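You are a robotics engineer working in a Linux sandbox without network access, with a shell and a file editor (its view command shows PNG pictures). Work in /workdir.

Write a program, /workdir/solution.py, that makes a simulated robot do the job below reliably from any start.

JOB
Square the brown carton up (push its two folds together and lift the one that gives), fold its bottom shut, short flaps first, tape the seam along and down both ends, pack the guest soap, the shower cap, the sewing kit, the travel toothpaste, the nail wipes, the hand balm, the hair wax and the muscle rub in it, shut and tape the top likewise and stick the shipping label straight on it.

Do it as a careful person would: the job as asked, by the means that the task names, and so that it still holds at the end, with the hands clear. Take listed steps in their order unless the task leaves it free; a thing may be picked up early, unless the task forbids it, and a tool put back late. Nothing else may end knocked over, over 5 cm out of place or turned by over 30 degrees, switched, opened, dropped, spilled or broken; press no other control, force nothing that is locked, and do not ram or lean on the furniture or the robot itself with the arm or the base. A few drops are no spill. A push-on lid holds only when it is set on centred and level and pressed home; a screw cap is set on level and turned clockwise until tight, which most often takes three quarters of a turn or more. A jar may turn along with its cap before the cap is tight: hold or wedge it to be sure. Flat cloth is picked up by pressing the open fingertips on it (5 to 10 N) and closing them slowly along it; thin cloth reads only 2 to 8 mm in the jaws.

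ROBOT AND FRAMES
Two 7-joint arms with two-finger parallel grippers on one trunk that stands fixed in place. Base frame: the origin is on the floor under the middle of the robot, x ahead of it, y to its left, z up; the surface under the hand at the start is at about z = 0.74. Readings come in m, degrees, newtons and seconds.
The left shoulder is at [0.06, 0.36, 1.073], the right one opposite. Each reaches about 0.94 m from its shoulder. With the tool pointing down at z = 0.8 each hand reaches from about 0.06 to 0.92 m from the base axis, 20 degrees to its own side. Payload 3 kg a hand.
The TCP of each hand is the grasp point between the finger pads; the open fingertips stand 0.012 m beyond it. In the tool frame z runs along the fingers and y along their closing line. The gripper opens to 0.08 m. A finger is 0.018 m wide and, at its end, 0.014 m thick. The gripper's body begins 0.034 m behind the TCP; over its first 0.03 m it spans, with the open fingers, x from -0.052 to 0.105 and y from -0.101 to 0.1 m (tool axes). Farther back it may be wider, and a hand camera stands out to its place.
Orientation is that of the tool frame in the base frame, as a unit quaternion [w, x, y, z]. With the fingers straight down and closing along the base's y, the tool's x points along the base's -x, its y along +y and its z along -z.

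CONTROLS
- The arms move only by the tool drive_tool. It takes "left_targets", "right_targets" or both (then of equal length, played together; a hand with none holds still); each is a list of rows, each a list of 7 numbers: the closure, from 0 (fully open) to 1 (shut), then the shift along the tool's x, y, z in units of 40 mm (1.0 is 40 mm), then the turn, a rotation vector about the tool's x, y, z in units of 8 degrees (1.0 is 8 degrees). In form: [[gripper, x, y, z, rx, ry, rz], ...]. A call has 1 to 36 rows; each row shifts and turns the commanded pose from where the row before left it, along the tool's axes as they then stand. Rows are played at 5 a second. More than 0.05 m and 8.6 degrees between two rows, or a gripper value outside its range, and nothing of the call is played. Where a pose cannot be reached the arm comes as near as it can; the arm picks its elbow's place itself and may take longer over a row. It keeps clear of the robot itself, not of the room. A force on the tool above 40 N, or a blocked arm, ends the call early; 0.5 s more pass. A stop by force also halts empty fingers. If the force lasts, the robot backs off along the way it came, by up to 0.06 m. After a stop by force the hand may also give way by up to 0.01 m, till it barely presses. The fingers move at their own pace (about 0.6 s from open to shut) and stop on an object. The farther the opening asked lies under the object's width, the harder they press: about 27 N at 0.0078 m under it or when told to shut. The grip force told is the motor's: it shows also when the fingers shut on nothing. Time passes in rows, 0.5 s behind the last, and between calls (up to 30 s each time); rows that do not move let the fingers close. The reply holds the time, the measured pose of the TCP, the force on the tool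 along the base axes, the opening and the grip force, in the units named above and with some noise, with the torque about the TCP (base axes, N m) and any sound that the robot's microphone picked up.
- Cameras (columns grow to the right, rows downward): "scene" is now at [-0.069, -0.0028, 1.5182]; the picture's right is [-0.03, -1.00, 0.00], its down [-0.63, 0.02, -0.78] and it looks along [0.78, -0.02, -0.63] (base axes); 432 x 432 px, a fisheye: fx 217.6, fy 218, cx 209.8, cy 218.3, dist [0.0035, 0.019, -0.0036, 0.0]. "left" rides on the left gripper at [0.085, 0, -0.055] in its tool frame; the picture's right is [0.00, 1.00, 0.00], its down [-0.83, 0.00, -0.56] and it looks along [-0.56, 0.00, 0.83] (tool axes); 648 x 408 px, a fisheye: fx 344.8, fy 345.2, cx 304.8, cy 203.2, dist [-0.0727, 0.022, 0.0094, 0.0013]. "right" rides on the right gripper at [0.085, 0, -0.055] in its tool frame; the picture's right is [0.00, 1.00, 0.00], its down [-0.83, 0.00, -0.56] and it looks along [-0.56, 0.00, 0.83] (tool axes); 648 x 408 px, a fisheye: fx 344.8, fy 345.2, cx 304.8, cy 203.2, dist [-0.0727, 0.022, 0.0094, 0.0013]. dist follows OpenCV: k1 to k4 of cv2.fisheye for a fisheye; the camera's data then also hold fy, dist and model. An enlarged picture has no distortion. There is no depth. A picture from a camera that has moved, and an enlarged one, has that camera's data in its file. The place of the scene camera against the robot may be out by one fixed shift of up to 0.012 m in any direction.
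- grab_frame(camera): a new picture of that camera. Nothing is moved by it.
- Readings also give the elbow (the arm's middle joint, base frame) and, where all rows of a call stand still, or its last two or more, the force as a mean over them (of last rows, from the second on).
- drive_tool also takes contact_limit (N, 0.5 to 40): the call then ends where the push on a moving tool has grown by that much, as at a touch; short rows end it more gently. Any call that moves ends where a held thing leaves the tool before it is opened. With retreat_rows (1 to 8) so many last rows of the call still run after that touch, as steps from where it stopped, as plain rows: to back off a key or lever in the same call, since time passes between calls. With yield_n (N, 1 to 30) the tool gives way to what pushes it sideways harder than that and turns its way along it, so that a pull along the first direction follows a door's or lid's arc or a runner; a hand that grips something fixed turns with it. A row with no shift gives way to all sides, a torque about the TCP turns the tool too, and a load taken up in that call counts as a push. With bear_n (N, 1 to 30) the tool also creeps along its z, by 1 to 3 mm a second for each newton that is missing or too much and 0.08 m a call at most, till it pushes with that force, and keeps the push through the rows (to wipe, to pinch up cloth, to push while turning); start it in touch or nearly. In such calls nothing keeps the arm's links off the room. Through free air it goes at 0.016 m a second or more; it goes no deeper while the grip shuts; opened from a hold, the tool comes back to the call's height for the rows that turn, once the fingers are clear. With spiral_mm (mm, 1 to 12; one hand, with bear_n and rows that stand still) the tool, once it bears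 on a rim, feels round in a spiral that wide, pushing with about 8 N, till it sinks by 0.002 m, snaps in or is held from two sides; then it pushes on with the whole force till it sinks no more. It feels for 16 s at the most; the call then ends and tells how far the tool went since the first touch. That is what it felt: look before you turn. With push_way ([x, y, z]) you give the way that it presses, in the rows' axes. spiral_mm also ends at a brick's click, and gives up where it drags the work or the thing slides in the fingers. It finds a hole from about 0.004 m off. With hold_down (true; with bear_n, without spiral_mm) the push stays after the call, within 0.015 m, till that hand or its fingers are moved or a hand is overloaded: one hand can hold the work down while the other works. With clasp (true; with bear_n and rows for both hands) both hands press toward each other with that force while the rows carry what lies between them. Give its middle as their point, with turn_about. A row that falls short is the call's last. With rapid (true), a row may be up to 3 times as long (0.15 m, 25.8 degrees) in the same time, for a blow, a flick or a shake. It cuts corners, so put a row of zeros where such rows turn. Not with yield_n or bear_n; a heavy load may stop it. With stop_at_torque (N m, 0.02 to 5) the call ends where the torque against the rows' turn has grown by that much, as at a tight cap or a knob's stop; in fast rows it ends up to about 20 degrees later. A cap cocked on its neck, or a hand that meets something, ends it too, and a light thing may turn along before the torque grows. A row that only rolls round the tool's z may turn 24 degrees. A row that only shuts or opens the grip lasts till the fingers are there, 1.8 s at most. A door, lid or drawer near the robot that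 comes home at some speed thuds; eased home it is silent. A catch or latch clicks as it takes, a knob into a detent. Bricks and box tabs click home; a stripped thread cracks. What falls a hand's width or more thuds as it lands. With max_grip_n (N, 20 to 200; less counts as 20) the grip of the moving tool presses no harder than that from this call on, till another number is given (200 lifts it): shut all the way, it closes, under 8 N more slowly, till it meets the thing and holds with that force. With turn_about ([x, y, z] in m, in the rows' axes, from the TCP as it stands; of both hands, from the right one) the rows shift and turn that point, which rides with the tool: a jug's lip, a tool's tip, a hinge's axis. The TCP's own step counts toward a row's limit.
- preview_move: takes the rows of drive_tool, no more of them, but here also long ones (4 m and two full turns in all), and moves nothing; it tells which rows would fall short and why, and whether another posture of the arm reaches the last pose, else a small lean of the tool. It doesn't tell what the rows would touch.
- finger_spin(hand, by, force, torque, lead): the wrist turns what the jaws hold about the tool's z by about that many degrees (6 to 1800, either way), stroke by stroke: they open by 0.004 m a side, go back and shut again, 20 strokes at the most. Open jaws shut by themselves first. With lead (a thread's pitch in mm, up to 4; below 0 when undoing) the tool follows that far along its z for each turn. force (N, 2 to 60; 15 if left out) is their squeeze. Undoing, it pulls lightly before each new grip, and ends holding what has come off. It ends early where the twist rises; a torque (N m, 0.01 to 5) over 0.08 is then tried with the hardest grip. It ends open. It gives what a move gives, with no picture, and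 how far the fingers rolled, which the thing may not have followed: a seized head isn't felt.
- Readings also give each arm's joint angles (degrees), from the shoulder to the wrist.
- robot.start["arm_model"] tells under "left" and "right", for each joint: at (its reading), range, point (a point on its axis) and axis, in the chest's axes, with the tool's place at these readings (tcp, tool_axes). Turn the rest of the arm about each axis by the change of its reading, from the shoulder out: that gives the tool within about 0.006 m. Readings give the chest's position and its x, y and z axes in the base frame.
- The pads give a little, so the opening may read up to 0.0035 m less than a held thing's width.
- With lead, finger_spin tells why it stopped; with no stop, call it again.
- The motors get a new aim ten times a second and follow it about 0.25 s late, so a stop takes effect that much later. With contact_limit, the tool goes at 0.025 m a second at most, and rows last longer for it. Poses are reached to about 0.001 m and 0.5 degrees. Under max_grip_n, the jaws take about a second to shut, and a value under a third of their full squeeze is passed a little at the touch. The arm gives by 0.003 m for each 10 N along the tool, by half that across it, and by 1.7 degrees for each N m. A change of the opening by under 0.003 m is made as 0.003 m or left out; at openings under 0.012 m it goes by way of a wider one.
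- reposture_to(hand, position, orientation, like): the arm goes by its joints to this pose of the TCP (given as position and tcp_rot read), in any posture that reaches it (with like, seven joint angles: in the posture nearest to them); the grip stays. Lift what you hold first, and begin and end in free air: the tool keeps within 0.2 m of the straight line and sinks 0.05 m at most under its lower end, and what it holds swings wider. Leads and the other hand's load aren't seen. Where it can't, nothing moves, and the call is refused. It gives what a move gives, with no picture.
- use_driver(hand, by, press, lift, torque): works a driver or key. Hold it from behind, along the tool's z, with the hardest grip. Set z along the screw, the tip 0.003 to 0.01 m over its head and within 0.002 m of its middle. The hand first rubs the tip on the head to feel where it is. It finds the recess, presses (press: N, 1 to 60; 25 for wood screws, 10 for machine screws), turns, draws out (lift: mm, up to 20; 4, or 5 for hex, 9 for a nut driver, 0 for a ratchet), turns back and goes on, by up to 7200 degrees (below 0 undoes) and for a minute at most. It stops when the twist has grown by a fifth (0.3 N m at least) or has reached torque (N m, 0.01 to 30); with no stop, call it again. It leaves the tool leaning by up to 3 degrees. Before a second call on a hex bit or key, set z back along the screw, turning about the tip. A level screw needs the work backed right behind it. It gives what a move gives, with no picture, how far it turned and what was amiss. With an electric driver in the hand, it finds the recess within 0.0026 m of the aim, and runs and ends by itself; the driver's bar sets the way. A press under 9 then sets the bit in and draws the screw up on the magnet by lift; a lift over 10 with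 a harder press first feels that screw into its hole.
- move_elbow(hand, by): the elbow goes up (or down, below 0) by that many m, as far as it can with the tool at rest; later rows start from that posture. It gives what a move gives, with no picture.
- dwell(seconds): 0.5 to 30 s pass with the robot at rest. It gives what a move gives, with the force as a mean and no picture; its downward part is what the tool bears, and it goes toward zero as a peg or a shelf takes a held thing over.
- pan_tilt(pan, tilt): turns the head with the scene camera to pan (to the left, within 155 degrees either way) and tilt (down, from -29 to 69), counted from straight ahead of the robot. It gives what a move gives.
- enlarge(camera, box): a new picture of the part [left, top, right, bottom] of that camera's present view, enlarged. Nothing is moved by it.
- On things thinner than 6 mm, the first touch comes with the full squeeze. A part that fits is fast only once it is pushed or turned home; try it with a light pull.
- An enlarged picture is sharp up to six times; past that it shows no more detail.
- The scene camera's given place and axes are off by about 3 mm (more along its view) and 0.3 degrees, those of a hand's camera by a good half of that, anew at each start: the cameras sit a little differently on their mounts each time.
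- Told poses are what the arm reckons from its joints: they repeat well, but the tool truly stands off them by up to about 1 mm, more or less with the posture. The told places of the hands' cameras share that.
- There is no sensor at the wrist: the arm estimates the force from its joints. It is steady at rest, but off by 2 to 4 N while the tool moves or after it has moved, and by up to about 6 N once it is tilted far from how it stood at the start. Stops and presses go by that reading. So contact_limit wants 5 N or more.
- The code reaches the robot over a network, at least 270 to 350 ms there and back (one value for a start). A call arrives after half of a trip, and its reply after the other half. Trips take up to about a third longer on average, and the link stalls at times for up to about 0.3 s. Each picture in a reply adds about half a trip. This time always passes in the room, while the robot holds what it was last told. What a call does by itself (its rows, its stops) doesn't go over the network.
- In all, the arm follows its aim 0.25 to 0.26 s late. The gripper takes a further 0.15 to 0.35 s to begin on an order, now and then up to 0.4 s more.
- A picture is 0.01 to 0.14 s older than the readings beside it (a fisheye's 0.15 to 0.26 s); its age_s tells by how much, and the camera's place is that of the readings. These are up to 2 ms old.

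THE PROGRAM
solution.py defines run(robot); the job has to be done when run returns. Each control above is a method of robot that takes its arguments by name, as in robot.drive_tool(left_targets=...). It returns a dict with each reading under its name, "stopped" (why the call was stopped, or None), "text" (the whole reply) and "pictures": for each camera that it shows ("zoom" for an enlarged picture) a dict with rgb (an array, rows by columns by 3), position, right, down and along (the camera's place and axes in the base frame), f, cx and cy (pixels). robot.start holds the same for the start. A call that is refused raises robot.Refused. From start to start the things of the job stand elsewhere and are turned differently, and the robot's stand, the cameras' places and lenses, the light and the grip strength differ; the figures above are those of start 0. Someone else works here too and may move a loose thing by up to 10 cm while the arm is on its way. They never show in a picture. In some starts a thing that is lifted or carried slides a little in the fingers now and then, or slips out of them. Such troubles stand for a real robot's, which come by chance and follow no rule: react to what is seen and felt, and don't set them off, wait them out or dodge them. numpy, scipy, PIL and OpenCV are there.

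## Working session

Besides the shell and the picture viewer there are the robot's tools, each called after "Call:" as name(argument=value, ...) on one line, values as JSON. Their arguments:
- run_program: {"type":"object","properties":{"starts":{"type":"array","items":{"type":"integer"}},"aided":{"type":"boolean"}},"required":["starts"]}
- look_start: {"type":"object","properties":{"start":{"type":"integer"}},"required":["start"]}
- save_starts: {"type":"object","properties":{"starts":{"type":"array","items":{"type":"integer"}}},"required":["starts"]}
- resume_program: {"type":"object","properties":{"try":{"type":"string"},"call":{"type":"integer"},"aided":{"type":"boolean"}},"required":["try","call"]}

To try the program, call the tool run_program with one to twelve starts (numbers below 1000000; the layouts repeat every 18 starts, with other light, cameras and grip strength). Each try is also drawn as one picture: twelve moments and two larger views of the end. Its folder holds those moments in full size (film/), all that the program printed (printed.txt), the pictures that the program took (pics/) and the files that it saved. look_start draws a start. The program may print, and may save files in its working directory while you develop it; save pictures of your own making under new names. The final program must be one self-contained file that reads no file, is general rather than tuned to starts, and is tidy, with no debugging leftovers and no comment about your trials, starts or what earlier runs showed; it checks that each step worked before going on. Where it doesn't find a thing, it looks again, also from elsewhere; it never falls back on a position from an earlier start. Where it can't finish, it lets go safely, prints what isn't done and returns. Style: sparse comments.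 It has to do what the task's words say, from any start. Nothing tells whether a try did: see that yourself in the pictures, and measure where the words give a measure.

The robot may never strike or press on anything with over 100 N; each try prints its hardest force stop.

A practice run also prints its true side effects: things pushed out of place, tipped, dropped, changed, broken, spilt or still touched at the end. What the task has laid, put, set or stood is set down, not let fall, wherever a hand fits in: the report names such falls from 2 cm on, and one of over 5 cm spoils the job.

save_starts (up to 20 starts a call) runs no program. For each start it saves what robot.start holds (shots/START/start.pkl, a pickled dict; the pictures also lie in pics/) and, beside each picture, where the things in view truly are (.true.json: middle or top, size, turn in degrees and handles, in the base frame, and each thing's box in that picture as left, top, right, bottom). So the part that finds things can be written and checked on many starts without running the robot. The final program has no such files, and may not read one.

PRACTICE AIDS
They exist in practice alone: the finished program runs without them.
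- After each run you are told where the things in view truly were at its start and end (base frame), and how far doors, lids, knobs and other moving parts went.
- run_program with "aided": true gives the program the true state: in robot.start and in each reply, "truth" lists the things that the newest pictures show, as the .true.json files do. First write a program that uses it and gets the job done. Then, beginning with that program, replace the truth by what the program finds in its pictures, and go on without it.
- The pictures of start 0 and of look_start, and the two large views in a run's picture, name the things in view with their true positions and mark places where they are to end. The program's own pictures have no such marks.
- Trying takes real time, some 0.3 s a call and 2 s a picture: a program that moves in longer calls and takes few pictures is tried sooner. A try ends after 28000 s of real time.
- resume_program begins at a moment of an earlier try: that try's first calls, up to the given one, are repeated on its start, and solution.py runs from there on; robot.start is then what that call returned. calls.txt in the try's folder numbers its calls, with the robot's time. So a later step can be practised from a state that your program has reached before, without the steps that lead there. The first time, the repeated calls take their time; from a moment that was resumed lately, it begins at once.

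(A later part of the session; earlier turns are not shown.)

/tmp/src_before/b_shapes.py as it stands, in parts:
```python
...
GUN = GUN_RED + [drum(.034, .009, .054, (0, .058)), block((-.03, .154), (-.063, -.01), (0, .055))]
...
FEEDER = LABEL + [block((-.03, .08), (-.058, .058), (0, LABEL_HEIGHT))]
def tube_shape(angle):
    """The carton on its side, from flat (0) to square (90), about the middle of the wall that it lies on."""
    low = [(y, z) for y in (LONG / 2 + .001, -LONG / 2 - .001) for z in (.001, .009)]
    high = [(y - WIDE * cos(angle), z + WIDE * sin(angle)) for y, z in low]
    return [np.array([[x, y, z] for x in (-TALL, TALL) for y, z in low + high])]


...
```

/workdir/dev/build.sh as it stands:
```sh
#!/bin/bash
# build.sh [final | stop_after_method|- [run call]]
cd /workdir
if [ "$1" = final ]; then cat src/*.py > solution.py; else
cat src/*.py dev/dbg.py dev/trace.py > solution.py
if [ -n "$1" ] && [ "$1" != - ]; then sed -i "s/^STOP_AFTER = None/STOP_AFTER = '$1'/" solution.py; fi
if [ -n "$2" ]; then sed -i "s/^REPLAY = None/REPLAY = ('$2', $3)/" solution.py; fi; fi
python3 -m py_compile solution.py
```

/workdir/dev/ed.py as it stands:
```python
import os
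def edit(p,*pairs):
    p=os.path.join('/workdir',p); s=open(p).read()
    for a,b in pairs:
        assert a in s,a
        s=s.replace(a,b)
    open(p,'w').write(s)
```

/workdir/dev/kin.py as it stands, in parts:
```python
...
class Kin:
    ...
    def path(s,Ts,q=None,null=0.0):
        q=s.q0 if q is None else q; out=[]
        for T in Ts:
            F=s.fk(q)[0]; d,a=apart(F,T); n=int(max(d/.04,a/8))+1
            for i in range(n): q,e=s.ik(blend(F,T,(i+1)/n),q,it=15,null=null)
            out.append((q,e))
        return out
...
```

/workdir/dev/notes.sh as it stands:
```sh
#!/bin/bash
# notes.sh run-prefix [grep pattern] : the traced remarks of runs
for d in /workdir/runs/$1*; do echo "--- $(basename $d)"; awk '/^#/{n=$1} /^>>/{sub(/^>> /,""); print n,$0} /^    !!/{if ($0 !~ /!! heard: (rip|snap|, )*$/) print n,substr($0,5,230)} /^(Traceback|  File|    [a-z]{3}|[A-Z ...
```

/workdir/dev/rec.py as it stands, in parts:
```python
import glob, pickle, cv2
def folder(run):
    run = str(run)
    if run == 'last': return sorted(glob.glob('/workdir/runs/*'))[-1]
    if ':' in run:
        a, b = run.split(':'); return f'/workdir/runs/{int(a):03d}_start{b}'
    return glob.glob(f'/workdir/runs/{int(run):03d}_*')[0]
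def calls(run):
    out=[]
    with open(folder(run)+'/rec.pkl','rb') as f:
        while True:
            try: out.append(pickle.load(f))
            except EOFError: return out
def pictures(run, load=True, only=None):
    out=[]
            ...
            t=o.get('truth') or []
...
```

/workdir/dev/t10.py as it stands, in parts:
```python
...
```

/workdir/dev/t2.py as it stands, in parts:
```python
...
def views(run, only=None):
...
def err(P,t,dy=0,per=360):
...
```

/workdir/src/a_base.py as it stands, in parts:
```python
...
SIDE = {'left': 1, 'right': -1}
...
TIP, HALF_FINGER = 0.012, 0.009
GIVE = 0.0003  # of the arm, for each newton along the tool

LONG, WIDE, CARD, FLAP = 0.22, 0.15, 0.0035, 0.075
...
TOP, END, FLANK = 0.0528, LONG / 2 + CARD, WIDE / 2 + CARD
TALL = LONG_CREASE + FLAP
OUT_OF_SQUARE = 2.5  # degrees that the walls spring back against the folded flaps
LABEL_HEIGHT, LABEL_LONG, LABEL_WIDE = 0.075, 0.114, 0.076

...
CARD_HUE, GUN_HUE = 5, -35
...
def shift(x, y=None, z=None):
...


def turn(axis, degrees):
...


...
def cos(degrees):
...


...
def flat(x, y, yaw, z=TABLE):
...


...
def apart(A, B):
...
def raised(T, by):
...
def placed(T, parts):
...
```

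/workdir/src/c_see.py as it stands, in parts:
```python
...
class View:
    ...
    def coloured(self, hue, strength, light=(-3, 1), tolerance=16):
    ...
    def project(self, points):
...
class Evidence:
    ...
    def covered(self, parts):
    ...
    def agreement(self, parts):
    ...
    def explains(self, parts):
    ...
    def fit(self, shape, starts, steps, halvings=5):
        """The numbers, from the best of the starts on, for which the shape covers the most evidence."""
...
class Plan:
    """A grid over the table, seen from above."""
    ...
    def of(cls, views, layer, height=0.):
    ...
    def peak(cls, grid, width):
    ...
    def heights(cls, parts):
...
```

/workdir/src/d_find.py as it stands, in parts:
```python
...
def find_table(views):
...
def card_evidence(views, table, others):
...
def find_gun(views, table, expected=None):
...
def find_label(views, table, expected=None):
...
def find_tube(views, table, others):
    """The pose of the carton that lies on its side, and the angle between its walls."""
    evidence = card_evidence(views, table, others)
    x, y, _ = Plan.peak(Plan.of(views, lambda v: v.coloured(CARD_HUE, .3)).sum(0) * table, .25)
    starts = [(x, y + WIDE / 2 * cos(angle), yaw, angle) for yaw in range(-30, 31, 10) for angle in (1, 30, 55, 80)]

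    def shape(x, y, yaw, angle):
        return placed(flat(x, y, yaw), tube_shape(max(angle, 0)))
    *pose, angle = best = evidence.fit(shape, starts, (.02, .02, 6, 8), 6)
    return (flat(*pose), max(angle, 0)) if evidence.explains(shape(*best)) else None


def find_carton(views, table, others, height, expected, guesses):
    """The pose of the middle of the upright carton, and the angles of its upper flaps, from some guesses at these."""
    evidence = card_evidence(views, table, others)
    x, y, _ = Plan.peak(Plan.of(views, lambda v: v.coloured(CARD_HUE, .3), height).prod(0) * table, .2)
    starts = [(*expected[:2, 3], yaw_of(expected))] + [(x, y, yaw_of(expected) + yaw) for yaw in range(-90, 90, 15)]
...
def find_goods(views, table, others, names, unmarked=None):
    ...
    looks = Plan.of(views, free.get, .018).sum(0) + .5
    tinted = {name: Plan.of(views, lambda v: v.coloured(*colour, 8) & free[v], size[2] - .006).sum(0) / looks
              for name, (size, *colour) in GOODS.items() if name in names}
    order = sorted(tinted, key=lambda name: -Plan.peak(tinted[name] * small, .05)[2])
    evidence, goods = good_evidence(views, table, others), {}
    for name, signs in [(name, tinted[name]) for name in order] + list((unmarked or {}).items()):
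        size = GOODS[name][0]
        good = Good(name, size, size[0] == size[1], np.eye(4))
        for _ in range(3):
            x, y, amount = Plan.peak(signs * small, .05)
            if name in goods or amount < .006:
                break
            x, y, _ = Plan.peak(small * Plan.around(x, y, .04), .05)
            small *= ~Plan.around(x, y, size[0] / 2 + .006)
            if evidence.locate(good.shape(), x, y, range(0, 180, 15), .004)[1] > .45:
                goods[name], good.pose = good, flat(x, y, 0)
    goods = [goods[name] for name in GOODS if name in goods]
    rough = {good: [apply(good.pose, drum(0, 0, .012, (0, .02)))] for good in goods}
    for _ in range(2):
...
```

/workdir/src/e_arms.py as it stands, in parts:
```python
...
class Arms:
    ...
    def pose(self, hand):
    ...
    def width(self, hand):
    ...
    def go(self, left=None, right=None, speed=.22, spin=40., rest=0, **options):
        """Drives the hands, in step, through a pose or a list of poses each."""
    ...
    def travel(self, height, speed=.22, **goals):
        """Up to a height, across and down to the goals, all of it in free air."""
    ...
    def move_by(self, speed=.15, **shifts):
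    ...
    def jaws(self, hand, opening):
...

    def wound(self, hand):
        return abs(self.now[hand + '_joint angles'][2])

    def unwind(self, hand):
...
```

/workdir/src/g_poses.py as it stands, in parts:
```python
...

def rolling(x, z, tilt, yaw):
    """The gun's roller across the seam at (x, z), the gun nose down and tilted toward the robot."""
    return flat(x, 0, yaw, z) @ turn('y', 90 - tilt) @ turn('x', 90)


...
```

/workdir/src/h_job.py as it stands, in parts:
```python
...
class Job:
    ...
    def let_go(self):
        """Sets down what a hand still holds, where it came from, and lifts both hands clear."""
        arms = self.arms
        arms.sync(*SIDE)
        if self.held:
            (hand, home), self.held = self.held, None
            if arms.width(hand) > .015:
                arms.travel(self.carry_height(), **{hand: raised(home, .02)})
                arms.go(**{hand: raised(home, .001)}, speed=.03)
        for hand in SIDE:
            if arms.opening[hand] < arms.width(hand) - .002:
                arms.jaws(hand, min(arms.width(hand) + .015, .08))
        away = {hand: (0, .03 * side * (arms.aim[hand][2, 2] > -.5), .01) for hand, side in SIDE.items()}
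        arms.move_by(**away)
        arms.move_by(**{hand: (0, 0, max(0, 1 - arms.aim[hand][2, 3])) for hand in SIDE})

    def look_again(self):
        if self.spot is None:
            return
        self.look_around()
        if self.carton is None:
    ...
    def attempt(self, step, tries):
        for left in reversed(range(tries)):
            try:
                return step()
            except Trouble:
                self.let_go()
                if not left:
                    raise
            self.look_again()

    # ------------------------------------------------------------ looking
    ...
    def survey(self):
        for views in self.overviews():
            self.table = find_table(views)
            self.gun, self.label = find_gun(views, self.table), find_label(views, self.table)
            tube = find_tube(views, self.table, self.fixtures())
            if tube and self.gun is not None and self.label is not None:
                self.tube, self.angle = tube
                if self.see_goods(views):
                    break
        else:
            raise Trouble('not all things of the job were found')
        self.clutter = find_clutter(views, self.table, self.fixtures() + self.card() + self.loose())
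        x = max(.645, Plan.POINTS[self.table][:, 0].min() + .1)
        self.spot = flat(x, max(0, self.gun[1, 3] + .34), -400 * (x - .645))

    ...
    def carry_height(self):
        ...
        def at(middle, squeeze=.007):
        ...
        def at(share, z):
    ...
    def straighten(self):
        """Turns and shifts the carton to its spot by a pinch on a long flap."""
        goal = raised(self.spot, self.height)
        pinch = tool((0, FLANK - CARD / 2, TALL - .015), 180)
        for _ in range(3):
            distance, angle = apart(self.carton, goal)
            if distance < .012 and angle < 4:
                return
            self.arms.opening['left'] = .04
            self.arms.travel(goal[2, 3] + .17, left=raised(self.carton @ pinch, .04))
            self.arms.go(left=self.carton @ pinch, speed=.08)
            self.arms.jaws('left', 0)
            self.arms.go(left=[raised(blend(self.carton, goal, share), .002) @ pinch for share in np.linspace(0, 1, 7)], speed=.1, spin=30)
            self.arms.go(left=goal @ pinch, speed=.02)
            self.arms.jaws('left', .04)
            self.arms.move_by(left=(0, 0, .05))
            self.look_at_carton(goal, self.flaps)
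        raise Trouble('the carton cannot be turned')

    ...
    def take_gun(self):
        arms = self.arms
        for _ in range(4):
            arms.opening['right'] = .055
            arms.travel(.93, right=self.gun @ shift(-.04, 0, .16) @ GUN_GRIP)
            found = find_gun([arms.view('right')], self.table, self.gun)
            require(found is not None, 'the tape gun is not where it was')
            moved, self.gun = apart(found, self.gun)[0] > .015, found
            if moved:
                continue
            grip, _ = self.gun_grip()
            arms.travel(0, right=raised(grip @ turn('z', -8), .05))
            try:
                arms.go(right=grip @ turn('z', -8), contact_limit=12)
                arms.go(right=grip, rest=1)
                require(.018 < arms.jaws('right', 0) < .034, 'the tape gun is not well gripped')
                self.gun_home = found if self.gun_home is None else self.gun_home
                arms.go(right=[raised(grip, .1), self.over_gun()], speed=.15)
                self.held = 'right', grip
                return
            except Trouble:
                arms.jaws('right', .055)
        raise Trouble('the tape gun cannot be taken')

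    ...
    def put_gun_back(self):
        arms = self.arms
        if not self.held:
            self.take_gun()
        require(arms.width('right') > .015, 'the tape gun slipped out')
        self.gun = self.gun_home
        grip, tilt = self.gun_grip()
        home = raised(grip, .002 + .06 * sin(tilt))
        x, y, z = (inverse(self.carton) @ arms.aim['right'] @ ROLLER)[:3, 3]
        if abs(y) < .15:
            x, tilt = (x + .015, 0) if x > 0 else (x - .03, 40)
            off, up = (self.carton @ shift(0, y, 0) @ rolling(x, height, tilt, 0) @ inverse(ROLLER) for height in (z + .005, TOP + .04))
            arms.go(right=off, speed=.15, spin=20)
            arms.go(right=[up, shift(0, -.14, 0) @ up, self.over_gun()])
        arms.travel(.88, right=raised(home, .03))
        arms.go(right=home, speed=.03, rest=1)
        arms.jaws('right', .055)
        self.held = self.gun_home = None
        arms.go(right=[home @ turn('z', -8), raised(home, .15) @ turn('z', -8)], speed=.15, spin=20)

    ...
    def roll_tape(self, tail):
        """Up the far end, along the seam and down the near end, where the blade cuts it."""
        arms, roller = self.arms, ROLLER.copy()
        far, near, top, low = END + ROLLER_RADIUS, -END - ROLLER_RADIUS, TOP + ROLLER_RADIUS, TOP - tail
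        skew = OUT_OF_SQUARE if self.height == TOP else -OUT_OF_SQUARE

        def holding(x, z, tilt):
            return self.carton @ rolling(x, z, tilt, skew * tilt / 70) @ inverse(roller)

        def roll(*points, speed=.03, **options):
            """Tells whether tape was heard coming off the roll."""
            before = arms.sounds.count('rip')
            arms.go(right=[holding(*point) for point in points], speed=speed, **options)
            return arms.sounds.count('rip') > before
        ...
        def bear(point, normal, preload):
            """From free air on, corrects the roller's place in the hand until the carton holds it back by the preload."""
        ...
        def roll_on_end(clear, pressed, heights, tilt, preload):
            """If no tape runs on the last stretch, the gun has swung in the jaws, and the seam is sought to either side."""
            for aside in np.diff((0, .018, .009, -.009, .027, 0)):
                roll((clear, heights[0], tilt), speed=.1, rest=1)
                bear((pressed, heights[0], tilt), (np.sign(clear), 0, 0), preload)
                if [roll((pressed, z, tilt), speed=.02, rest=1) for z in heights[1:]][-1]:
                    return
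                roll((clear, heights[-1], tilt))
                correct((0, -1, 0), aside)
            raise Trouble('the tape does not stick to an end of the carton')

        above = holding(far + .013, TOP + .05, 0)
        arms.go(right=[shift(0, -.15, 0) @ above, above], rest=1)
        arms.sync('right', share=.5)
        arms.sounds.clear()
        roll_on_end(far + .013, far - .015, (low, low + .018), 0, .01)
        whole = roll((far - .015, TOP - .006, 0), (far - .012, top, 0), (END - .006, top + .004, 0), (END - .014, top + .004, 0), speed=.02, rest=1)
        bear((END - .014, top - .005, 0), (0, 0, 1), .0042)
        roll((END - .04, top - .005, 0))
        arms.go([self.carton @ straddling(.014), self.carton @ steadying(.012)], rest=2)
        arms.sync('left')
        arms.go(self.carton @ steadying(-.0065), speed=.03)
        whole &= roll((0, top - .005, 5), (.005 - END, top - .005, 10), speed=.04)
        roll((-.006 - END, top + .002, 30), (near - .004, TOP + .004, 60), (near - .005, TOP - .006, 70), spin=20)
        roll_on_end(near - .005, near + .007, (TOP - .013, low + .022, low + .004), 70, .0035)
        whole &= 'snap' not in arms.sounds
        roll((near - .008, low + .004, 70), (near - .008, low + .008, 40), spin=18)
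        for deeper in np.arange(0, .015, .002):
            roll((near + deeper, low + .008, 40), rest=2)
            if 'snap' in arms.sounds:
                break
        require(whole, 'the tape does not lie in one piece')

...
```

View /tmp/a.png

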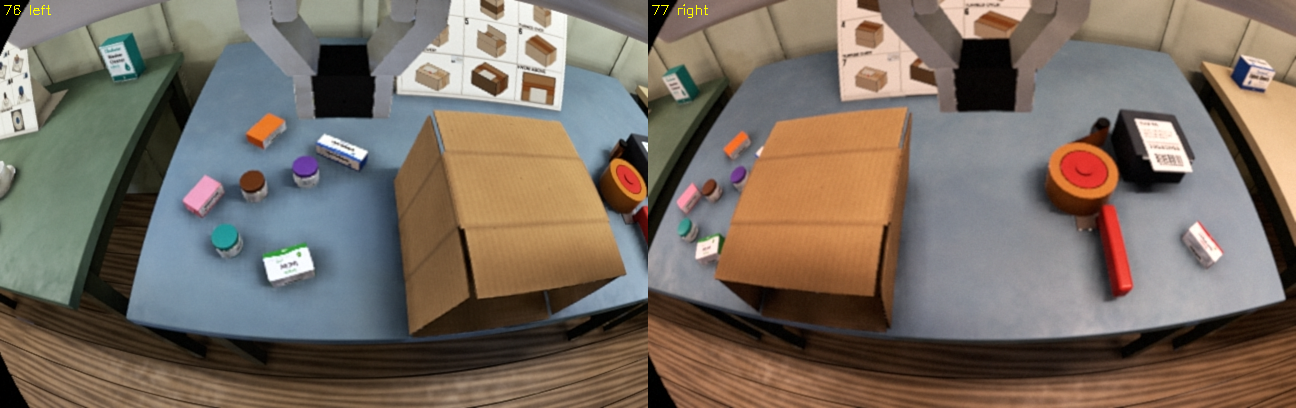

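```bash
cd /workdir/dev; cat > t11.py <<'P'
from t2 import *
V=views('076:43',(2,3,5,6)); table=find_table(V); gun,lab=find_gun(V,table),find_label(V,table)
V=views('076:43',(76,77)); ev=card_evidence(V,table,placed(gun,GUN)+placed(lab,FEEDER))
def shape(x,y,yaw,a): return placed(flat(x,y,yaw),tube_shape(max(a,0)))
for p in ((.6325,.013,-89.2,99),(.648,.025,1,77.5),(.648,.025,1,90)): print(p,ev.covered(shape(*p)),ev.agreement(shape(*p)))
x, y, _ = Plan.peak(Plan.of(V, lambda v: v.coloured(CARD_HUE, .3)).sum(0) * table, .25); print(x,y)
st=[(x, y + WIDE / 2 * cos(angle), yaw, angle) for yaw in range(-30, 31, 10) for angle in (1, 30, 55, 80)]
print(max(st,key=lambda p:ev.covered(shape(*p))), sum(l[l>0].sum() for l in ev.layers))
ims=[]
for v,l in zip(V,ev.layers):
    im=np.uint8(np.dstack([l*127+127]*3))
    for p,c in (((.6325,.013,-89.2,99),(0,0,255)),((.648,.025,1,77.5),(0,200,0))):
        cv2.polylines(im,[cv2.convexHull(np.int32(v.project(shape(*p)[0])))],True,c,2)
    ims.append(im)
cv2.imwrite('/tmp/b.png',cv2.resize(np.hstack(ims),None,fx=.7,fy=.7))
P
python3 t11.py
```

```text
(0.6325, 0.013, -89.2, 99) 57746.10367316753 0.81945693
(0.648, 0.025, 1, 77.5) 62152.53083634749 0.94023234
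(0.648, 0.025, 1, 90) 57828.11921855435 0.8642487
0.7175 0.022499999999999964
(np.float64(0.7175), np.float64(0.06551823272632842), -30, 55) 68881.11
```

View /tmp/b.png

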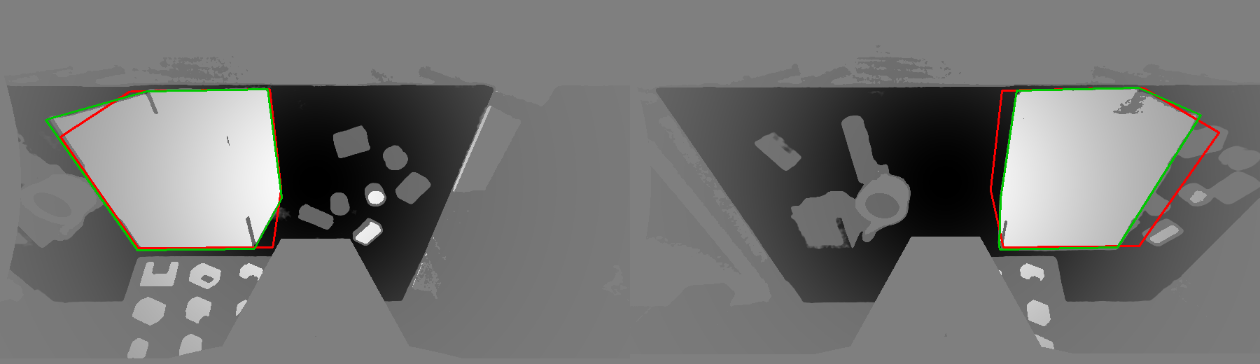

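```bash
cd /workdir; python3 - <<'P'
import sys; sys.path.insert(0,'dev')
from ed import edit
edit('src/d_find.py',
("""    starts = [(x, y + WIDE / 2 * cos(angle), yaw, angle) for yaw in range(-30, 31, 10) for angle in (1, 30, 55, 80)]

    def shape(x, y, yaw, angle):
        return placed(flat(x, y, yaw), tube_shape(max(angle, 0)))
    *pose, angle = best = evidence.fit(shape, starts, (.02, .02, 6, 8), 6)
    return (flat(*pose), max(angle, 0)) if evidence.explains(shape(*best)) else None
""","""
    def shape(x, y, yaw, angle):
        return placed(flat(x, y, yaw), tube_shape(max(angle, 0)))

    def refined(yaw):
        starts = [(x - back, y + WIDE / 2 * cos(angle), yaw, angle) for back in (0, .06) for angle in (1, 30, 55, 80)]
        return evidence.fit(shape, starts, (.02, .02, 6, 8), 6)
    *pose, angle = best = max(map(refined, (-25, 0, 25)), key=lambda p: evidence.covered(shape(*p)))
    return (flat(*pose), max(angle, 0)) if abs(pose[2]) < 60 and evidence.explains(shape(*best)) else None
"""))
edit('src/a_base.py',("OUT_OF_SQUARE = 2.5  # degrees that the walls spring back against the folded flaps\n",""))
edit('src/g_poses.py',("def rolling(x, z, tilt, yaw):","def rolling(x, z, tilt):"),("return flat(x, 0, yaw, z) @ turn('y', 90 - tilt)","return shift(x, 0, z) @ turn('y', 90 - tilt)"))
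edit('src/e_arms.py',("""    def wound(self, hand):
        return abs(self.now[hand + '_joint angles'][2])
""","""    def joint(self, hand, number):
        return self.now[hand + '_joint angles'][number - 1]

    def wound(self, hand):
        return abs(self.joint(hand, 3))
"""))
edit('src/h_job.py',
("""            if arms.width(hand) > .015:
                arms.travel(self.carry_height(), **{hand: raised(home, .02)})
                arms.go(**{hand: raised(home, .001)}, speed=.03)
        for hand in SIDE:
            if arms.opening[hand] < arms.width(hand) - .002:
                arms.jaws(hand, min(arms.width(hand) + .015, .08))
        away = {hand: (0, .03 * side * (arms.aim[hand][2, 2] > -.5), .01) for hand, side in SIDE.items()}
        arms.move_by(**away)
        arms.move_by(**{hand: (0, 0, max(0, 1 - arms.aim[hand][2, 3])) for hand in SIDE})
""","""            if arms.width(hand) > .015:
                with suppress(Trouble):
                    arms.travel(self.carry_height(), **{hand: raised(home, .02)})
                    arms.go(**{hand: raised(home, .001)}, speed=.03)
        for hand in SIDE:
            if arms.opening[hand] < arms.width(hand) - .002:
                with suppress(Trouble):
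                    arms.jaws(hand, min(arms.width(hand) + .015, .08))
        for step in (lambda T, side: (0, .03 * side * (T[2, 2] > -.5), .01),
                     lambda T, side: (0, 0, max(0, 1 - T[2, 3])),
                     lambda T, side: (-.06 * (T[0, 3] > .64), .04 * side, .01)):
            with suppress(Trouble):
                arms.move_by(**{hand: step(arms.aim[hand], side) for hand, side in SIDE.items()})
"""),
("""        for left in reversed(range(tries)):
            try:
                return step()
            except Trouble:
                self.let_go()
                if not left:
                    raise
            self.look_again()
""","""        for done in range(tries):
            try:
                if done:
                    self.look_again()
                return step()
            except Trouble:
                self.let_go()
                if done + 1 == tries:
                    raise
"""),
("-400 * (x - .645))","-280 * (x - .645))"),
("""            if distance < .012 and angle < 4:
                return
            self.arms.opening['left'] = .04""","""            if distance < .012 and angle < 3:
                return
            self.arms.opening['left'] = .04"""),
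("""        for _ in range(3):
            distance, angle = apart(self.carton, goal)
            if distance""","""        for _ in range(4):
            distance, angle = apart(self.carton, goal)
            if distance"""),
("rolling(x, height, tilt, 0)","rolling(x, height, tilt)"),
("        skew = OUT_OF_SQUARE if self.height == TOP else -OUT_OF_SQUARE\n",""),
("rolling(x, z, tilt, skew * tilt / 70)","rolling(x, z, tilt)"),
("""            for aside in np.diff((0, .018, .009, -.009, .027, 0)):
                roll((clear, heights[0], tilt), speed=.1, rest=1)
                bear((pressed, heights[0], tilt), (np.sign(clear), 0, 0), preload)
""","""            for failures, aside in enumerate(np.diff((0, .018, .009, 0, -.009, .027, 0))):
                roll((clear, heights[0], tilt), speed=.1, rest=1)
                bear((pressed, heights[0], tilt), (np.sign(clear), 0, 0), preload + .0003 * failures)
"""),
("above = holding(far + .013, TOP + .05, 0)","above = holding(far + .013, TOP + .028, 0)"),
("""        roll((-.006 - END, top + .002, 30), (near - .004, TOP + .004, 60), (near - .005, TOP - .006, 70), spin=20)
        roll_on_end(near - .005, near + .007, (TOP - .013, low + .022, low + .004), 70, .0035)
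""","""        roll((-.006 - END, top + .002, 30), (near - .004, TOP + .004, 55), spin=20, rest=2)
        tilt = np.clip(55 + WRIST_LIMIT - arms.joint('right', 5), 50, 70)
        roll((near - .005, TOP - .006, tilt), spin=20)
        roll_on_end(near - .005, near + .007, (TOP - .013, low + .022, low + .004), tilt, np.interp(tilt, (60, 70), (.004, .0035)))
"""),
("roll((near - .008, low + .004, 70), (near","roll((near - .008, low + .004, tilt), (near"),
)
edit('src/a_base.py',("GIVE = 0.0003","WRIST_LIMIT = 158  # degrees of the fifth joint, less a margin\nGIVE = 0.0003"))
P
cd dev; cat > t12.py <<'P'
from t2 import *
import time
for run in sys.argv[1:]:
    C=calls(run); ns=[n for n,(k,kw,o) in enumerate(C) if k=='grab_frame']
    V=views(run,(2,3,5,6)); table=find_table(V); gun,lab=find_gun(V,table),find_label(V,table); oth=placed(gun,GUN)+placed(lab,FEEDER)
    L=open(folder(run)+'/log.txt').read().split('\n'); out=[]; n=0; at=[6]
    for l in L:
        if l.startswith('#'): n=int(l[1:].split()[0])
        if l.startswith('>> tube'): at.append(n)
    for n in at:
        V=views(run,(2,3,5,6) if n==6 else (n-1,n)); T={}; [T.update(v.truth) for v in V]; t0=time.time()
        f=find_tube(V,table,oth); w=[v['now'] for k,v in T.items() if k.endswith(('left wall','right wall'))]
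        out.append(f"{n}: {err(f[0],T.get('brown carton'),90)} {f[1]:.0f}/{w[:1]} {time.time()-t0:.0f}s" if f else f'{n}: None')
    print(run,' | '.join(out))
P
python3 t12.py 076:43 076:42 076:44 076:45 074:37 074:38 074:39 074:41 067:40 48:28 48:30 48:31 48:32 48:33 47:18
```

```text
076:43 6: ( -2.5  -0.0   0.2) 1/[2.0] 1s | 38: none 0/[2.0] 0s | 66: none 0/[2.0] 0s | 77: ( -1.1   1.1   0.0) 77/[77.5] 0s
076:42 6: ( -4.4  -0.4   0.1) 2/[2.0] 1s | 26: none 0/[2.0] 0s | 90: none 1/[2.0] 0s | 101: ( -2.5  -0.7   0.2) 75/[76.0] 0s
076:44 6: ( -0.6   1.2   0.1) 1/[2.0] 0s | 59: none 1/[2.0] 0s | 90: (  2.2   0.3   0.2) 77/[76.8] 0s
076:45 6: ( -0.4  -3.4   0.2) 2/[2.0] 1s | 31: (  2.4  -4.3   0.1) 0/[2.0] 0s | 84: none 0/[2.0] 0s | 115: (  0.8  -2.1  -0.2) 77/[77.1] 0s
074:37 6: ( -1.1   0.3   0.6) 0/[2.0] 1s | 91: none 0/[2.0] 0s | 122: (  1.0   1.3  -0.6) 76/[76.9] 0s
074:38 6: (  0.0  -0.1   0.2) 2/[2.0] 1s | 60: (  1.8  -0.6   0.1) 0/[2.0] 0s | 71: (  2.6  -0.3   0.0) 77/[76.9] 0s
074:39 6: ( -1.4  -0.6  -0.2) 1/[2.0] 1s | 58: none 0/[2.0] 0s | 88: (  1.6  -0.1   0.4) 76/[76.7] 0s
074:41 6: ( -1.9  -2.8   0.6) 1/[2.0] 0s | 42: ( -1.6  -2.8   0.8) 0/[2.0] 0s | 94: none 0/[2.0] 0s | 105: (  0.2  -0.3   0.5) 75/[76.2] 0s
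067:40 6: ( -1.1  -3.7   0.1) 1/[2.0] 0s | 48: none 0/[2.0] 0s | 59: (  1.6  -2.9  -0.7) 76/[77.1] 0s
48:28 6: ( -1.3  -3.1   0.2) 1/[2.0] 1s
48:30 6: ( -1.9  -0.8   1.2) 1/[2.0] 1s
48:31 6: ( -0.1  -0.9  -0.1) 0/[2.0] 1s
48:32 6: ( -2.6  -1.6  -0.4) 0/[2.0] 0s
48:33 6: ( -5.6  -0.0   0.2) 2/[2.0] 1s
47:18 6: ( -2.8  -0.3   0.0) 0/[2.0] 1s
```

```bash
cd /workdir; sed -i 's/max(0, 1 - T\[2, 3\])/max(0, 1.02 - T[2, 3])/' src/h_job.py
dev/build.sh; python3 -c "
from PIL import Image; im=Image.open('runs/076_start42/film.png'); print(im.size)"
```

```text
(1280, 1000)
```

View /workdir/runs/076_start42/film.png

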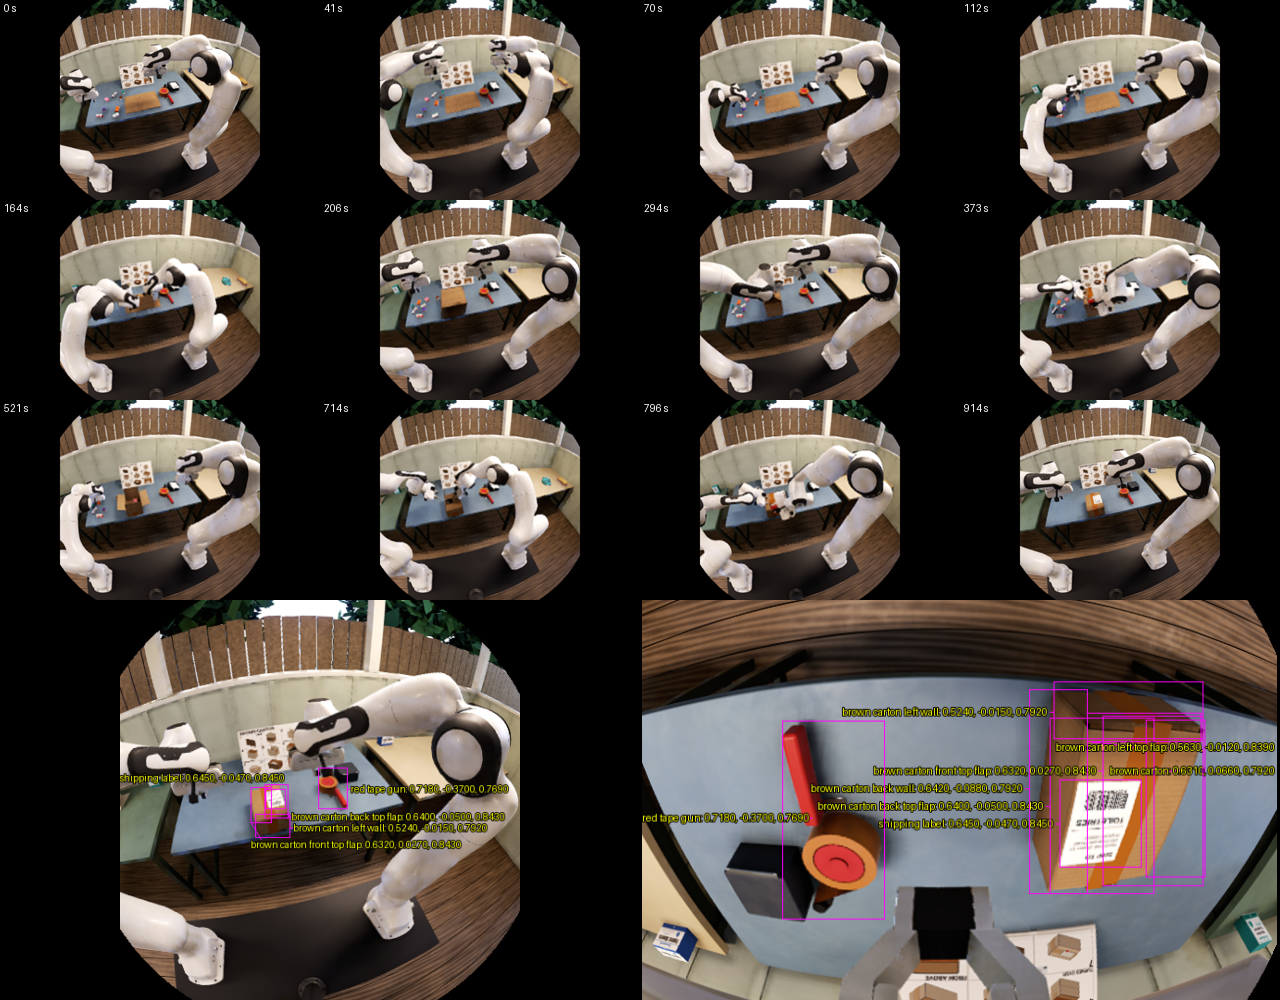

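Call:
run_program(starts=[63,46,47,48], aided=true)

```text
start 63: the program ran to its end; ended at 1023 s after 440 calls; force stops 0; side effects: guest soap was let fall 3 cm into its place; shower cap was let fall 2 cm into its place; sewing kit was let fall 4 cm into its place; hand balm was let fall 3 cm into its place; muscle rub was let fall 3 cm into its place; picture: runs/077_start63/film.png
truly, at the start (base frame, m): brown carton middle [0.662, -0.097, 0.742], turned -88.0 degrees; guest soap middle [0.664, 0.181, 0.753], turned 67.0 degrees; brown carton inside top [0.618, -0.098, 0.818], turned -88.0 degrees; shower cap middle [0.902, 0.108, 0.752], turned -117.0 degrees; sewing kit middle [0.803, 0.185, 0.751], turned 104.0 degrees; travel toothpaste middle [0.9, -0.106, 0.753], turned -114.0 degrees; nail wipes middle [0.911, 0.291, 0.755], turned -86.0 degrees; hand balm middle [0.7, 0.359, 0.758], turned 55.0 degrees; hair wax middle [0.818, 0.363, 0.758], turned -167.0 degrees; muscle rub middle [0.821, 0.075, 0.758], turned 64.0 degrees; shipping label middle [0.9, -0.568, 0.815], turned -89.0 degrees; brown carton back bottom flap middle [0.578, -0.249, 0.751], turned to 0.0 degrees (shut 90.0, open 0.0); brown carton back wall middle [0.667, -0.246, 0.751], turned to 178.0 degrees (shut 90.0, open 0.0); brown carton front bottom flap middle [0.573, -0.099, 0.742], turned to 0.0 degrees (shut 90.0, open 0.0); brown carton back top flap middle [0.756, -0.244, 0.751], turned to 0.0 degrees (shut 90.0, open 0.0); brown carton left bottom flap middle [0.576, -0.064, 0.748], turned to 0.0 degrees (shut 90.0, open 0.0)
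truly, at the end (base frame, m): brown carton middle [0.669, 0.063, 0.792], turned -6.0 degrees; shipping label middle [0.661, -0.049, 0.845], turned -96.0 degrees; brown carton back top flap middle [0.66, -0.052, 0.843], turned to 90.1 degrees (shut 90.0, open 0.0); brown carton left top flap middle [0.59, -0.005, 0.839], turned to 89.8 degrees (shut 90.0, open 0.0); brown carton back wall middle [0.656, -0.09, 0.792], turned to 91.3 degrees (shut 90.0, open 0.0); brown carton front top flap middle [0.665, 0.025, 0.843], turned to 90.1 degrees (shut 90.0, open 0.0); brown carton left wall middle [0.552, -0.002, 0.792], turned to 88.7 degrees (shut 90.0, open 0.0); red tape gun middle [0.8, -0.397, 0.769], turned -7.0 degrees
truly, parts that move: brown carton back bottom flap turns from 90 (shut) to 0 (open) degrees: 0 at the start, 0 to 90.3 on the way, 90 at the end; brown carton back wall turns from 90 (shut) to 0 (open) degrees: 178 at the start, 45 to 178 on the way, 91.3 at the end; brown carton front bottom flap turns from 90 (shut) to 0 (open) degrees: 0 at the start, -0.5 to 90.3 on the way, 90 at the end; brown carton back top flap turns from 90 (shut) to 0 (open) degrees: 0 at the start, -139 to 90.3 on the way, 90.1 at the end; brown carton left bottom flap turns from 90 (shut) to 0 (open) degrees: 0 at the start, 0 to 160 on the way, 89.7 at the end; brown carton left wall turns from 90 (shut) to 0 (open) degrees: 2 at the start, 2 to 135 on the way, 88.7 at the end; brown carton left top flap turns from 90 (shut) to 0 (open) degrees: 0 at the start, 0 to 107.4 on the way, 89.8 at the end; brown carton front top flap turns from 90 (shut) to 0 (open) degrees: 0 at the start, -138.8 to 90.3 on the way, 90.1 at the end

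start 46: the program ran to its end; ended at 993 s after 421 calls; force stops 0; side effects: guest soap was let fall 4 cm into its place; shower cap was let fall 4 cm into its place; sewing kit was let fall 4 cm into its place; hand balm was let fall 3 cm into its place; hair wax was let fall 4 cm into its place; muscle rub was let fall 3 cm into its place; picture: runs/077_start46/film.png
truly, at the start (base frame, m): brown carton middle [0.705, -0.115, 0.742], turned -90.0 degrees; guest soap middle [0.772, 0.288, 0.753], turned 7.0 degrees; brown carton inside top [0.66, -0.115, 0.818], turned -90.0 degrees; shower cap middle [0.892, 0.075, 0.752], turned -93.0 degrees; sewing kit middle [0.586, 0.092, 0.751], turned -154.0 degrees; travel toothpaste middle [0.907, -0.103, 0.753], turned -160.0 degrees; nail wipes middle [0.87, 0.25, 0.755], turned 73.0 degrees; hand balm middle [0.779, 0.082, 0.758], turned 146.0 degrees; hair wax middle [0.657, 0.24, 0.758], turned 6.0 degrees; muscle rub middle [0.705, 0.156, 0.758], turned -5.0 degrees; shipping label middle [0.795, -0.605, 0.815], turned -90.0 degrees; brown carton back bottom flap middle [0.616, -0.265, 0.751], turned to 0.0 degrees (shut 90.0, open 0.0); brown carton back wall middle [0.705, -0.265, 0.751], turned to 178.0 degrees (shut 90.0, open 0.0); brown carton front bottom flap middle [0.616, -0.115, 0.742], turned to 0.0 degrees (shut 90.0, open 0.0); brown carton left bottom flap middle [0.62, -0.08, 0.748], turned to 0.0 degrees (shut 90.0, open 0.0); brown carton left wall middle [0.705, -0.08, 0.748], turned to 2.0 degrees (shut 90.0, open 0.0)
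truly, at the end (base frame, m): brown carton middle [0.636, 0.073, 0.792], turned 0.0 degrees; shipping label middle [0.639, -0.039, 0.846], turned -90.0 degrees; brown carton back top flap middle [0.642, -0.043, 0.843], turned to 90.1 degrees (shut 90.0, open 0.0); brown carton front top flap middle [0.636, 0.035, 0.843], turned to 90.1 degrees (shut 90.0, open 0.0); brown carton left top flap middle [0.565, -0.002, 0.839], turned to 89.8 degrees (shut 90.0, open 0.0); brown carton back wall middle [0.642, -0.081, 0.792], turned to 92.6 degrees (shut 90.0, open 0.0); brown carton left wall middle [0.527, -0.004, 0.792], turned to 87.4 degrees (shut 90.0, open 0.0); red tape gun middle [0.718, -0.468, 0.769], turned 1.0 degrees
truly, parts that move: brown carton back bottom flap turns from 90 (shut) to 0 (open) degrees: 0 at the start, 0 to 90.3 on the way, 90 at the end; brown carton back wall turns from 90 (shut) to 0 (open) degrees: 178 at the start, 45 to 178 on the way, 92.6 at the end; brown carton front bottom flap turns from 90 (shut) to 0 (open) degrees: 0 at the start, -0.7 to 90.3 on the way, 90 at the end; brown carton left bottom flap turns from 90 (shut) to 0 (open) degrees: 0 at the start, 0 to 163.6 on the way, 89.7 at the end; brown carton left wall turns from 90 (shut) to 0 (open) degrees: 2 at the start, 2 to 135 on the way, 87.4 at the end; brown carton left top flap turns from 90 (shut) to 0 (open) degrees: 0 at the start, 0 to 106.9 on the way, 89.8 at the end; brown carton front top flap turns from 90 (shut) to 0 (open) degrees: 0 at the start, -138.9 to 90.3 on the way, 90.1 at the end; brown carton back top flap turns from 90 (shut) to 0 (open) degrees: 0 at the start, -137.9 to 90.3 on the way, 90.1 at the end

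start 47: the program ran to its end; ended at 897 s after 377 calls; force stops 0; side effects: guest soap was let fall 4 cm into its place; shower cap was let fall 2 cm into its place; sewing kit was let fall 4 cm into its place; hand balm was let fall 3 cm into its place; hair wax was let fall 4 cm into its place; muscle rub was let fall 3 cm into its place; picture: runs/077_start47/film.png
truly, at the start (base frame, m): brown carton middle [0.744, -0.005, 0.742], turned -103.0 degrees; guest soap middle [0.709, 0.208, 0.753], turned -132.0 degrees; brown carton inside top [0.701, 0.004, 0.818], turned -103.0 degrees; shower cap middle [0.838, 0.376, 0.752], turned 165.0 degrees; sewing kit middle [0.912, 0.142, 0.751], turned 93.0 degrees; travel toothpaste middle [0.835, 0.264, 0.753], turned -81.0 degrees; nail wipes middle [0.72, 0.31, 0.755], turned 109.0 degrees; hand balm middle [0.7, 0.397, 0.758], turned -166.0 degrees; hair wax middle [0.705, 0.47, 0.758], turned 1.0 degrees; muscle rub middle [0.911, 0.379, 0.758], turned -77.0 degrees; shipping label middle [0.84, -0.481, 0.815], turned -96.0 degrees; brown carton back bottom flap middle [0.625, -0.132, 0.751], turned to 0.0 degrees (shut 90.0, open 0.0); brown carton back wall middle [0.712, -0.152, 0.751], turned to 178.0 degrees (shut 90.0, open 0.0); brown carton front bottom flap middle [0.658, 0.014, 0.742], turned to 0.0 degrees (shut 90.0, open 0.0); brown carton left bottom flap middle [0.669, 0.047, 0.748], turned to 0.0 degrees (shut 90.0, open 0.0); brown carton back top flap middle [0.799, -0.171, 0.751], turned to 0.0 degrees (shut 90.0, open 0.0)
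truly, at the end (base frame, m): brown carton middle [0.665, 0.094, 0.792], turned -4.0 degrees; shipping label middle [0.66, -0.018, 0.845], turned -94.0 degrees; brown carton back top flap middle [0.664, -0.021, 0.843], turned to 90.1 degrees (shut 90.0, open 0.0); brown carton front top flap middle [0.662, 0.056, 0.843], turned to 90.1 degrees (shut 90.0, open 0.0); brown carton left top flap middle [0.59, 0.024, 0.839], turned to 89.8 degrees (shut 90.0, open 0.0); brown carton back wall middle [0.661, -0.059, 0.792], turned to 92.5 degrees (shut 90.0, open 0.0); brown carton left wall middle [0.551, 0.024, 0.792], turned to 87.5 degrees (shut 90.0, open 0.0)
truly, parts that move: brown carton back bottom flap turns from 90 (shut) to 0 (open) degrees: 0 at the start, 0 to 90.3 on the way, 90 at the end; brown carton back wall turns from 90 (shut) to 0 (open) degrees: 178 at the start, 45 to 178 on the way, 92.5 at the end; brown carton front bottom flap turns from 90 (shut) to 0 (open) degrees: 0 at the start, -0.7 to 90.3 on the way, 90 at the end; brown carton left bottom flap turns from 90 (shut) to 0 (open) degrees: 0 at the start, 0 to 163.9 on the way, 89.7 at the end; brown carton back top flap turns from 90 (shut) to 0 (open) degrees: 0 at the start, -139.1 to 90.3 on the way, 90.1 at the end; brown carton left wall turns from 90 (shut) to 0 (open) degrees: 2 at the start, 2 to 135 on the way, 87.5 at the end; brown carton left top flap turns from 90 (shut) to 0 (open) degrees: 0 at the start, 0 to 107.2 on the way, 89.8 at the end; brown carton front top flap turns from 90 (shut) to 0 (open) degrees: 0 at the start, -138.1 to 90.3 on the way, 90.1 at the end

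start 48: the program ran to its end; ended at 60 s after 42 calls; force stops 0; side effects: none; picture: runs/077_start48/film.png
truly, at the start (base frame, m): brown carton middle [0.64, -0.073, 0.742], turned -94.0 degrees; guest soap middle [0.648, 0.216, 0.753], turned -2.0 degrees; brown carton inside top [0.596, -0.07, 0.818], turned -94.0 degrees; shower cap middle [0.897, 0.128, 0.752], turned 154.0 degrees; sewing kit middle [0.893, -0.097, 0.751], turned 88.0 degrees; travel toothpaste middle [0.648, 0.115, 0.753], turned 86.0 degrees; nail wipes middle [0.753, 0.323, 0.755], turned 68.0 degrees; hand balm middle [0.582, 0.327, 0.758], turned 46.0 degrees; hair wax middle [0.722, 0.121, 0.758], turned 116.0 degrees; muscle rub middle [0.577, 0.146, 0.758], turned 149.0 degrees; shipping label middle [0.904, -0.571, 0.815], turned -95.0 degrees; brown carton back bottom flap middle [0.542, -0.217, 0.751], turned to 0.0 degrees (shut 90.0, open 0.0); brown carton back wall middle [0.63, -0.223, 0.751], turned to 178.0 degrees (shut 90.0, open 0.0); brown carton front bottom flap middle [0.552, -0.067, 0.742], turned to 0.0 degrees (shut 90.0, open 0.0); brown carton left bottom flap middle [0.558, -0.033, 0.748], turned to 0.0 degrees (shut 90.0, open 0.0); brown carton back top flap middle [0.719, -0.229, 0.751], turned to 0.0 degrees (shut 90.0, open 0.0)
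truly, at the end (base frame, m): brown carton middle [0.64, -0.073, 0.742], turned -94.0 degrees; guest soap middle [0.648, 0.216, 0.753], turned -2.0 degrees; brown carton inside top [0.596, -0.07, 0.818], turned -94.0 degrees; shower cap middle [0.897, 0.128, 0.752], turned 154.0 degrees; sewing kit middle [0.893, -0.097, 0.751], turned 88.0 degrees; travel toothpaste middle [0.648, 0.115, 0.753], turned 86.0 degrees; nail wipes middle [0.753, 0.323, 0.755], turned 68.0 degrees; hand balm middle [0.582, 0.327, 0.758], turned 46.0 degrees; hair wax middle [0.722, 0.121, 0.758], turned 116.0 degrees; muscle rub middle [0.577, 0.146, 0.758], turned 149.0 degrees; shipping label middle [0.904, -0.571, 0.815], turned -95.0 degrees; red tape gun middle [0.698, -0.406, 0.769], turned 5.0 degrees; brown carton back wall middle [0.63, -0.223, 0.751], turned to 178.0 degrees (shut 90.0, open 0.0); brown carton back top flap middle [0.719, -0.229, 0.751], turned to 0.0 degrees (shut 90.0, open 0.0); brown carton left wall middle [0.643, -0.038, 0.748], turned to 2.0 degrees (shut 90.0, open 0.0); brown carton left bottom flap middle [0.558, -0.033, 0.748], turned to 0.0 degrees (shut 90.0, open 0.0)
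truly, parts that move: brown carton back bottom flap turns from 90 (shut) to 0 (open) degrees: 0 at the start, 0 to 0 on the way, 0 at the end; brown carton back wall turns from 90 (shut) to 0 (open) degrees: 178 at the start, 178 to 178 on the way, 178 at the end; brown carton front bottom flap turns from 90 (shut) to 0 (open) degrees: 0 at the start, 0 to 0 on the way, 0 at the end; brown carton left bottom flap turns from 90 (shut) to 0 (open) degrees: 0 at the start, 0 to 0 on the way, 0 at the end; brown carton back top flap turns from 90 (shut) to 0 (open) degrees: 0 at the start, 0 to 0 on the way, 0 at the end; brown carton front top flap turns from 90 (shut) to 0 (open) degrees: 0 at the start, 0 to 0 on the way, 0 at the end; brown carton left wall turns from 90 (shut) to 0 (open) degrees: 2 at the start, 2 to 2 on the way, 2 at the end; brown carton left top flap turns from 90 (shut) to 0 (open) degrees: 0 at the start, 0 to 0 on the way, 0 at the end
Stopped because not all things of the job were found. Not done: finding the things, making room, squaring the carton up, standing it on end, folding the short bottom flaps, turning it seam forward, folding the long bottom flaps, taping the bottom, turning it over, spreading the top flaps, packing the goods, folding the short top flaps, shutting and taping the top, sticking the label on
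```

```bash
cd /workdir; dev/notes.sh 077 'TROUBLE|explains|CRASH|== (push|stand)|stopped|reach|thud|END|survey|goods' | grep -E '^(#|-)' | cut -c1-230; cd dev; python3 show.py 077:48 2 648 2 3 5 6
```

```text
--- 077_start46
#6 goods soap(-1.5 -1.0 1.1)  cap(-1.8 0.3 2.6)  kit(-2.0 1.0 1.0) aste(-0.5 0.8 -1.1) ipes(-1.3 -1.5 0.5) balm(-1.5 -0.5 0.0)  wax(-2.0 -0.5 0.0)  rub(-1.3 0.5 -0.0)
#6 survey gun (1.1 1.2 -0.5) label (-0.8 0.0 -0.8) flat (-1.9 -0.0 0.2) 1 spot [0.645 0.   ]
#103 == stand_up t=221.0
#292 !! heard: thud | stopped in row 4 (left hand): the held thing left the tool; the commanded pose is now the measured one
#292 TROUBLE in put_in stopped in row 4 (left hand): the held thing left the tool; the commanded pose is now the measured one
#301 goods  rub(-0.3 -0.5 -0.0)
#421 END t= 992.0
--- 077_start47
#6 goods soap(0.5 -0.5 0.0)  cap(0.5 3.0 0.8)  kit(3.0 0.5 -2.6) aste(2.5 1.8 -1.1) ipes(1.5 1.5 -0.2) balm(0.5 2.0 0.0)  wax(0.0 2.3 -0.0)  rub(4.3 1.5 0.0)
#6 survey gun none label (-1.0 0.5 -0.2) flat (-1.5 -0.3 0.5) 2 spot [0.67   0.0215]
#70 == stand_up t=154.2
#377 explains [0.69 0.87] True
#377 END t= 895.8
--- 077_start48
#18 TROUBLE in survey not all things of the job were found
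#39 TROUBLE in survey not all things of the job were found
#42 END t= 59.6
--- 077_start63
#6 goods soap(-1.0 -2.5 -0.1)  cap(-1.8 -2.5 1.5)  kit(1.0 -2.8 -1.2) aste(2.0 -3.8 0.6) ipes(-2.0 -2.5 0.5) balm(-1.0 0.0 0.0)  wax(-0.5 -1.0 -0.0)  rub(0.3 -2.7 0.0)
#6 survey gun (1.2 -1.0 0.0) label (-3.0 -1.0 -0.6) flat (-2.0 -3.0 0.2) 1 spot [0.67 0.  ]
#20 TROUBLE in approach the sewing kit is not where it was
#29 goods soap(-1.0 -1.0 0.2)  cap(-1.3 -3.0 1.9)  kit(1.3 -2.3 0.7) aste(1.8 -3.8 1.9) ipes(-1.5 -2.5 -0.2) balm(-0.5 -0.2 -0.0)  wax(-0.2 -0.8 -0.0)  rub(0.5 -3.2 0.0)
#89 !! stopped in row 4 (right hand): the held thing left the tool; the commanded pose is now the measured one
#89 TROUBLE in make_room stopped in row 4 (right hand): the held thing left the tool; the commanded pose is now the measured one
#98 goods soap(-0.8 -1.0 -0.8)  cap(-0.5 0.5 -0.2)  kit(1.5 -2.5 -0.2) aste(-1.2 -0.5 0.2) ipes(-1.5 -0.3 -1.1) balm(-0.5 0.2 -0.0)  wax(0.0 -0.5 -0.0)  rub(-0.8 -0.7 0.0)
#124 == stand_up t=260.0
#440 explains [0.69 0.88] True
#440 END t= 1021.5
4
```

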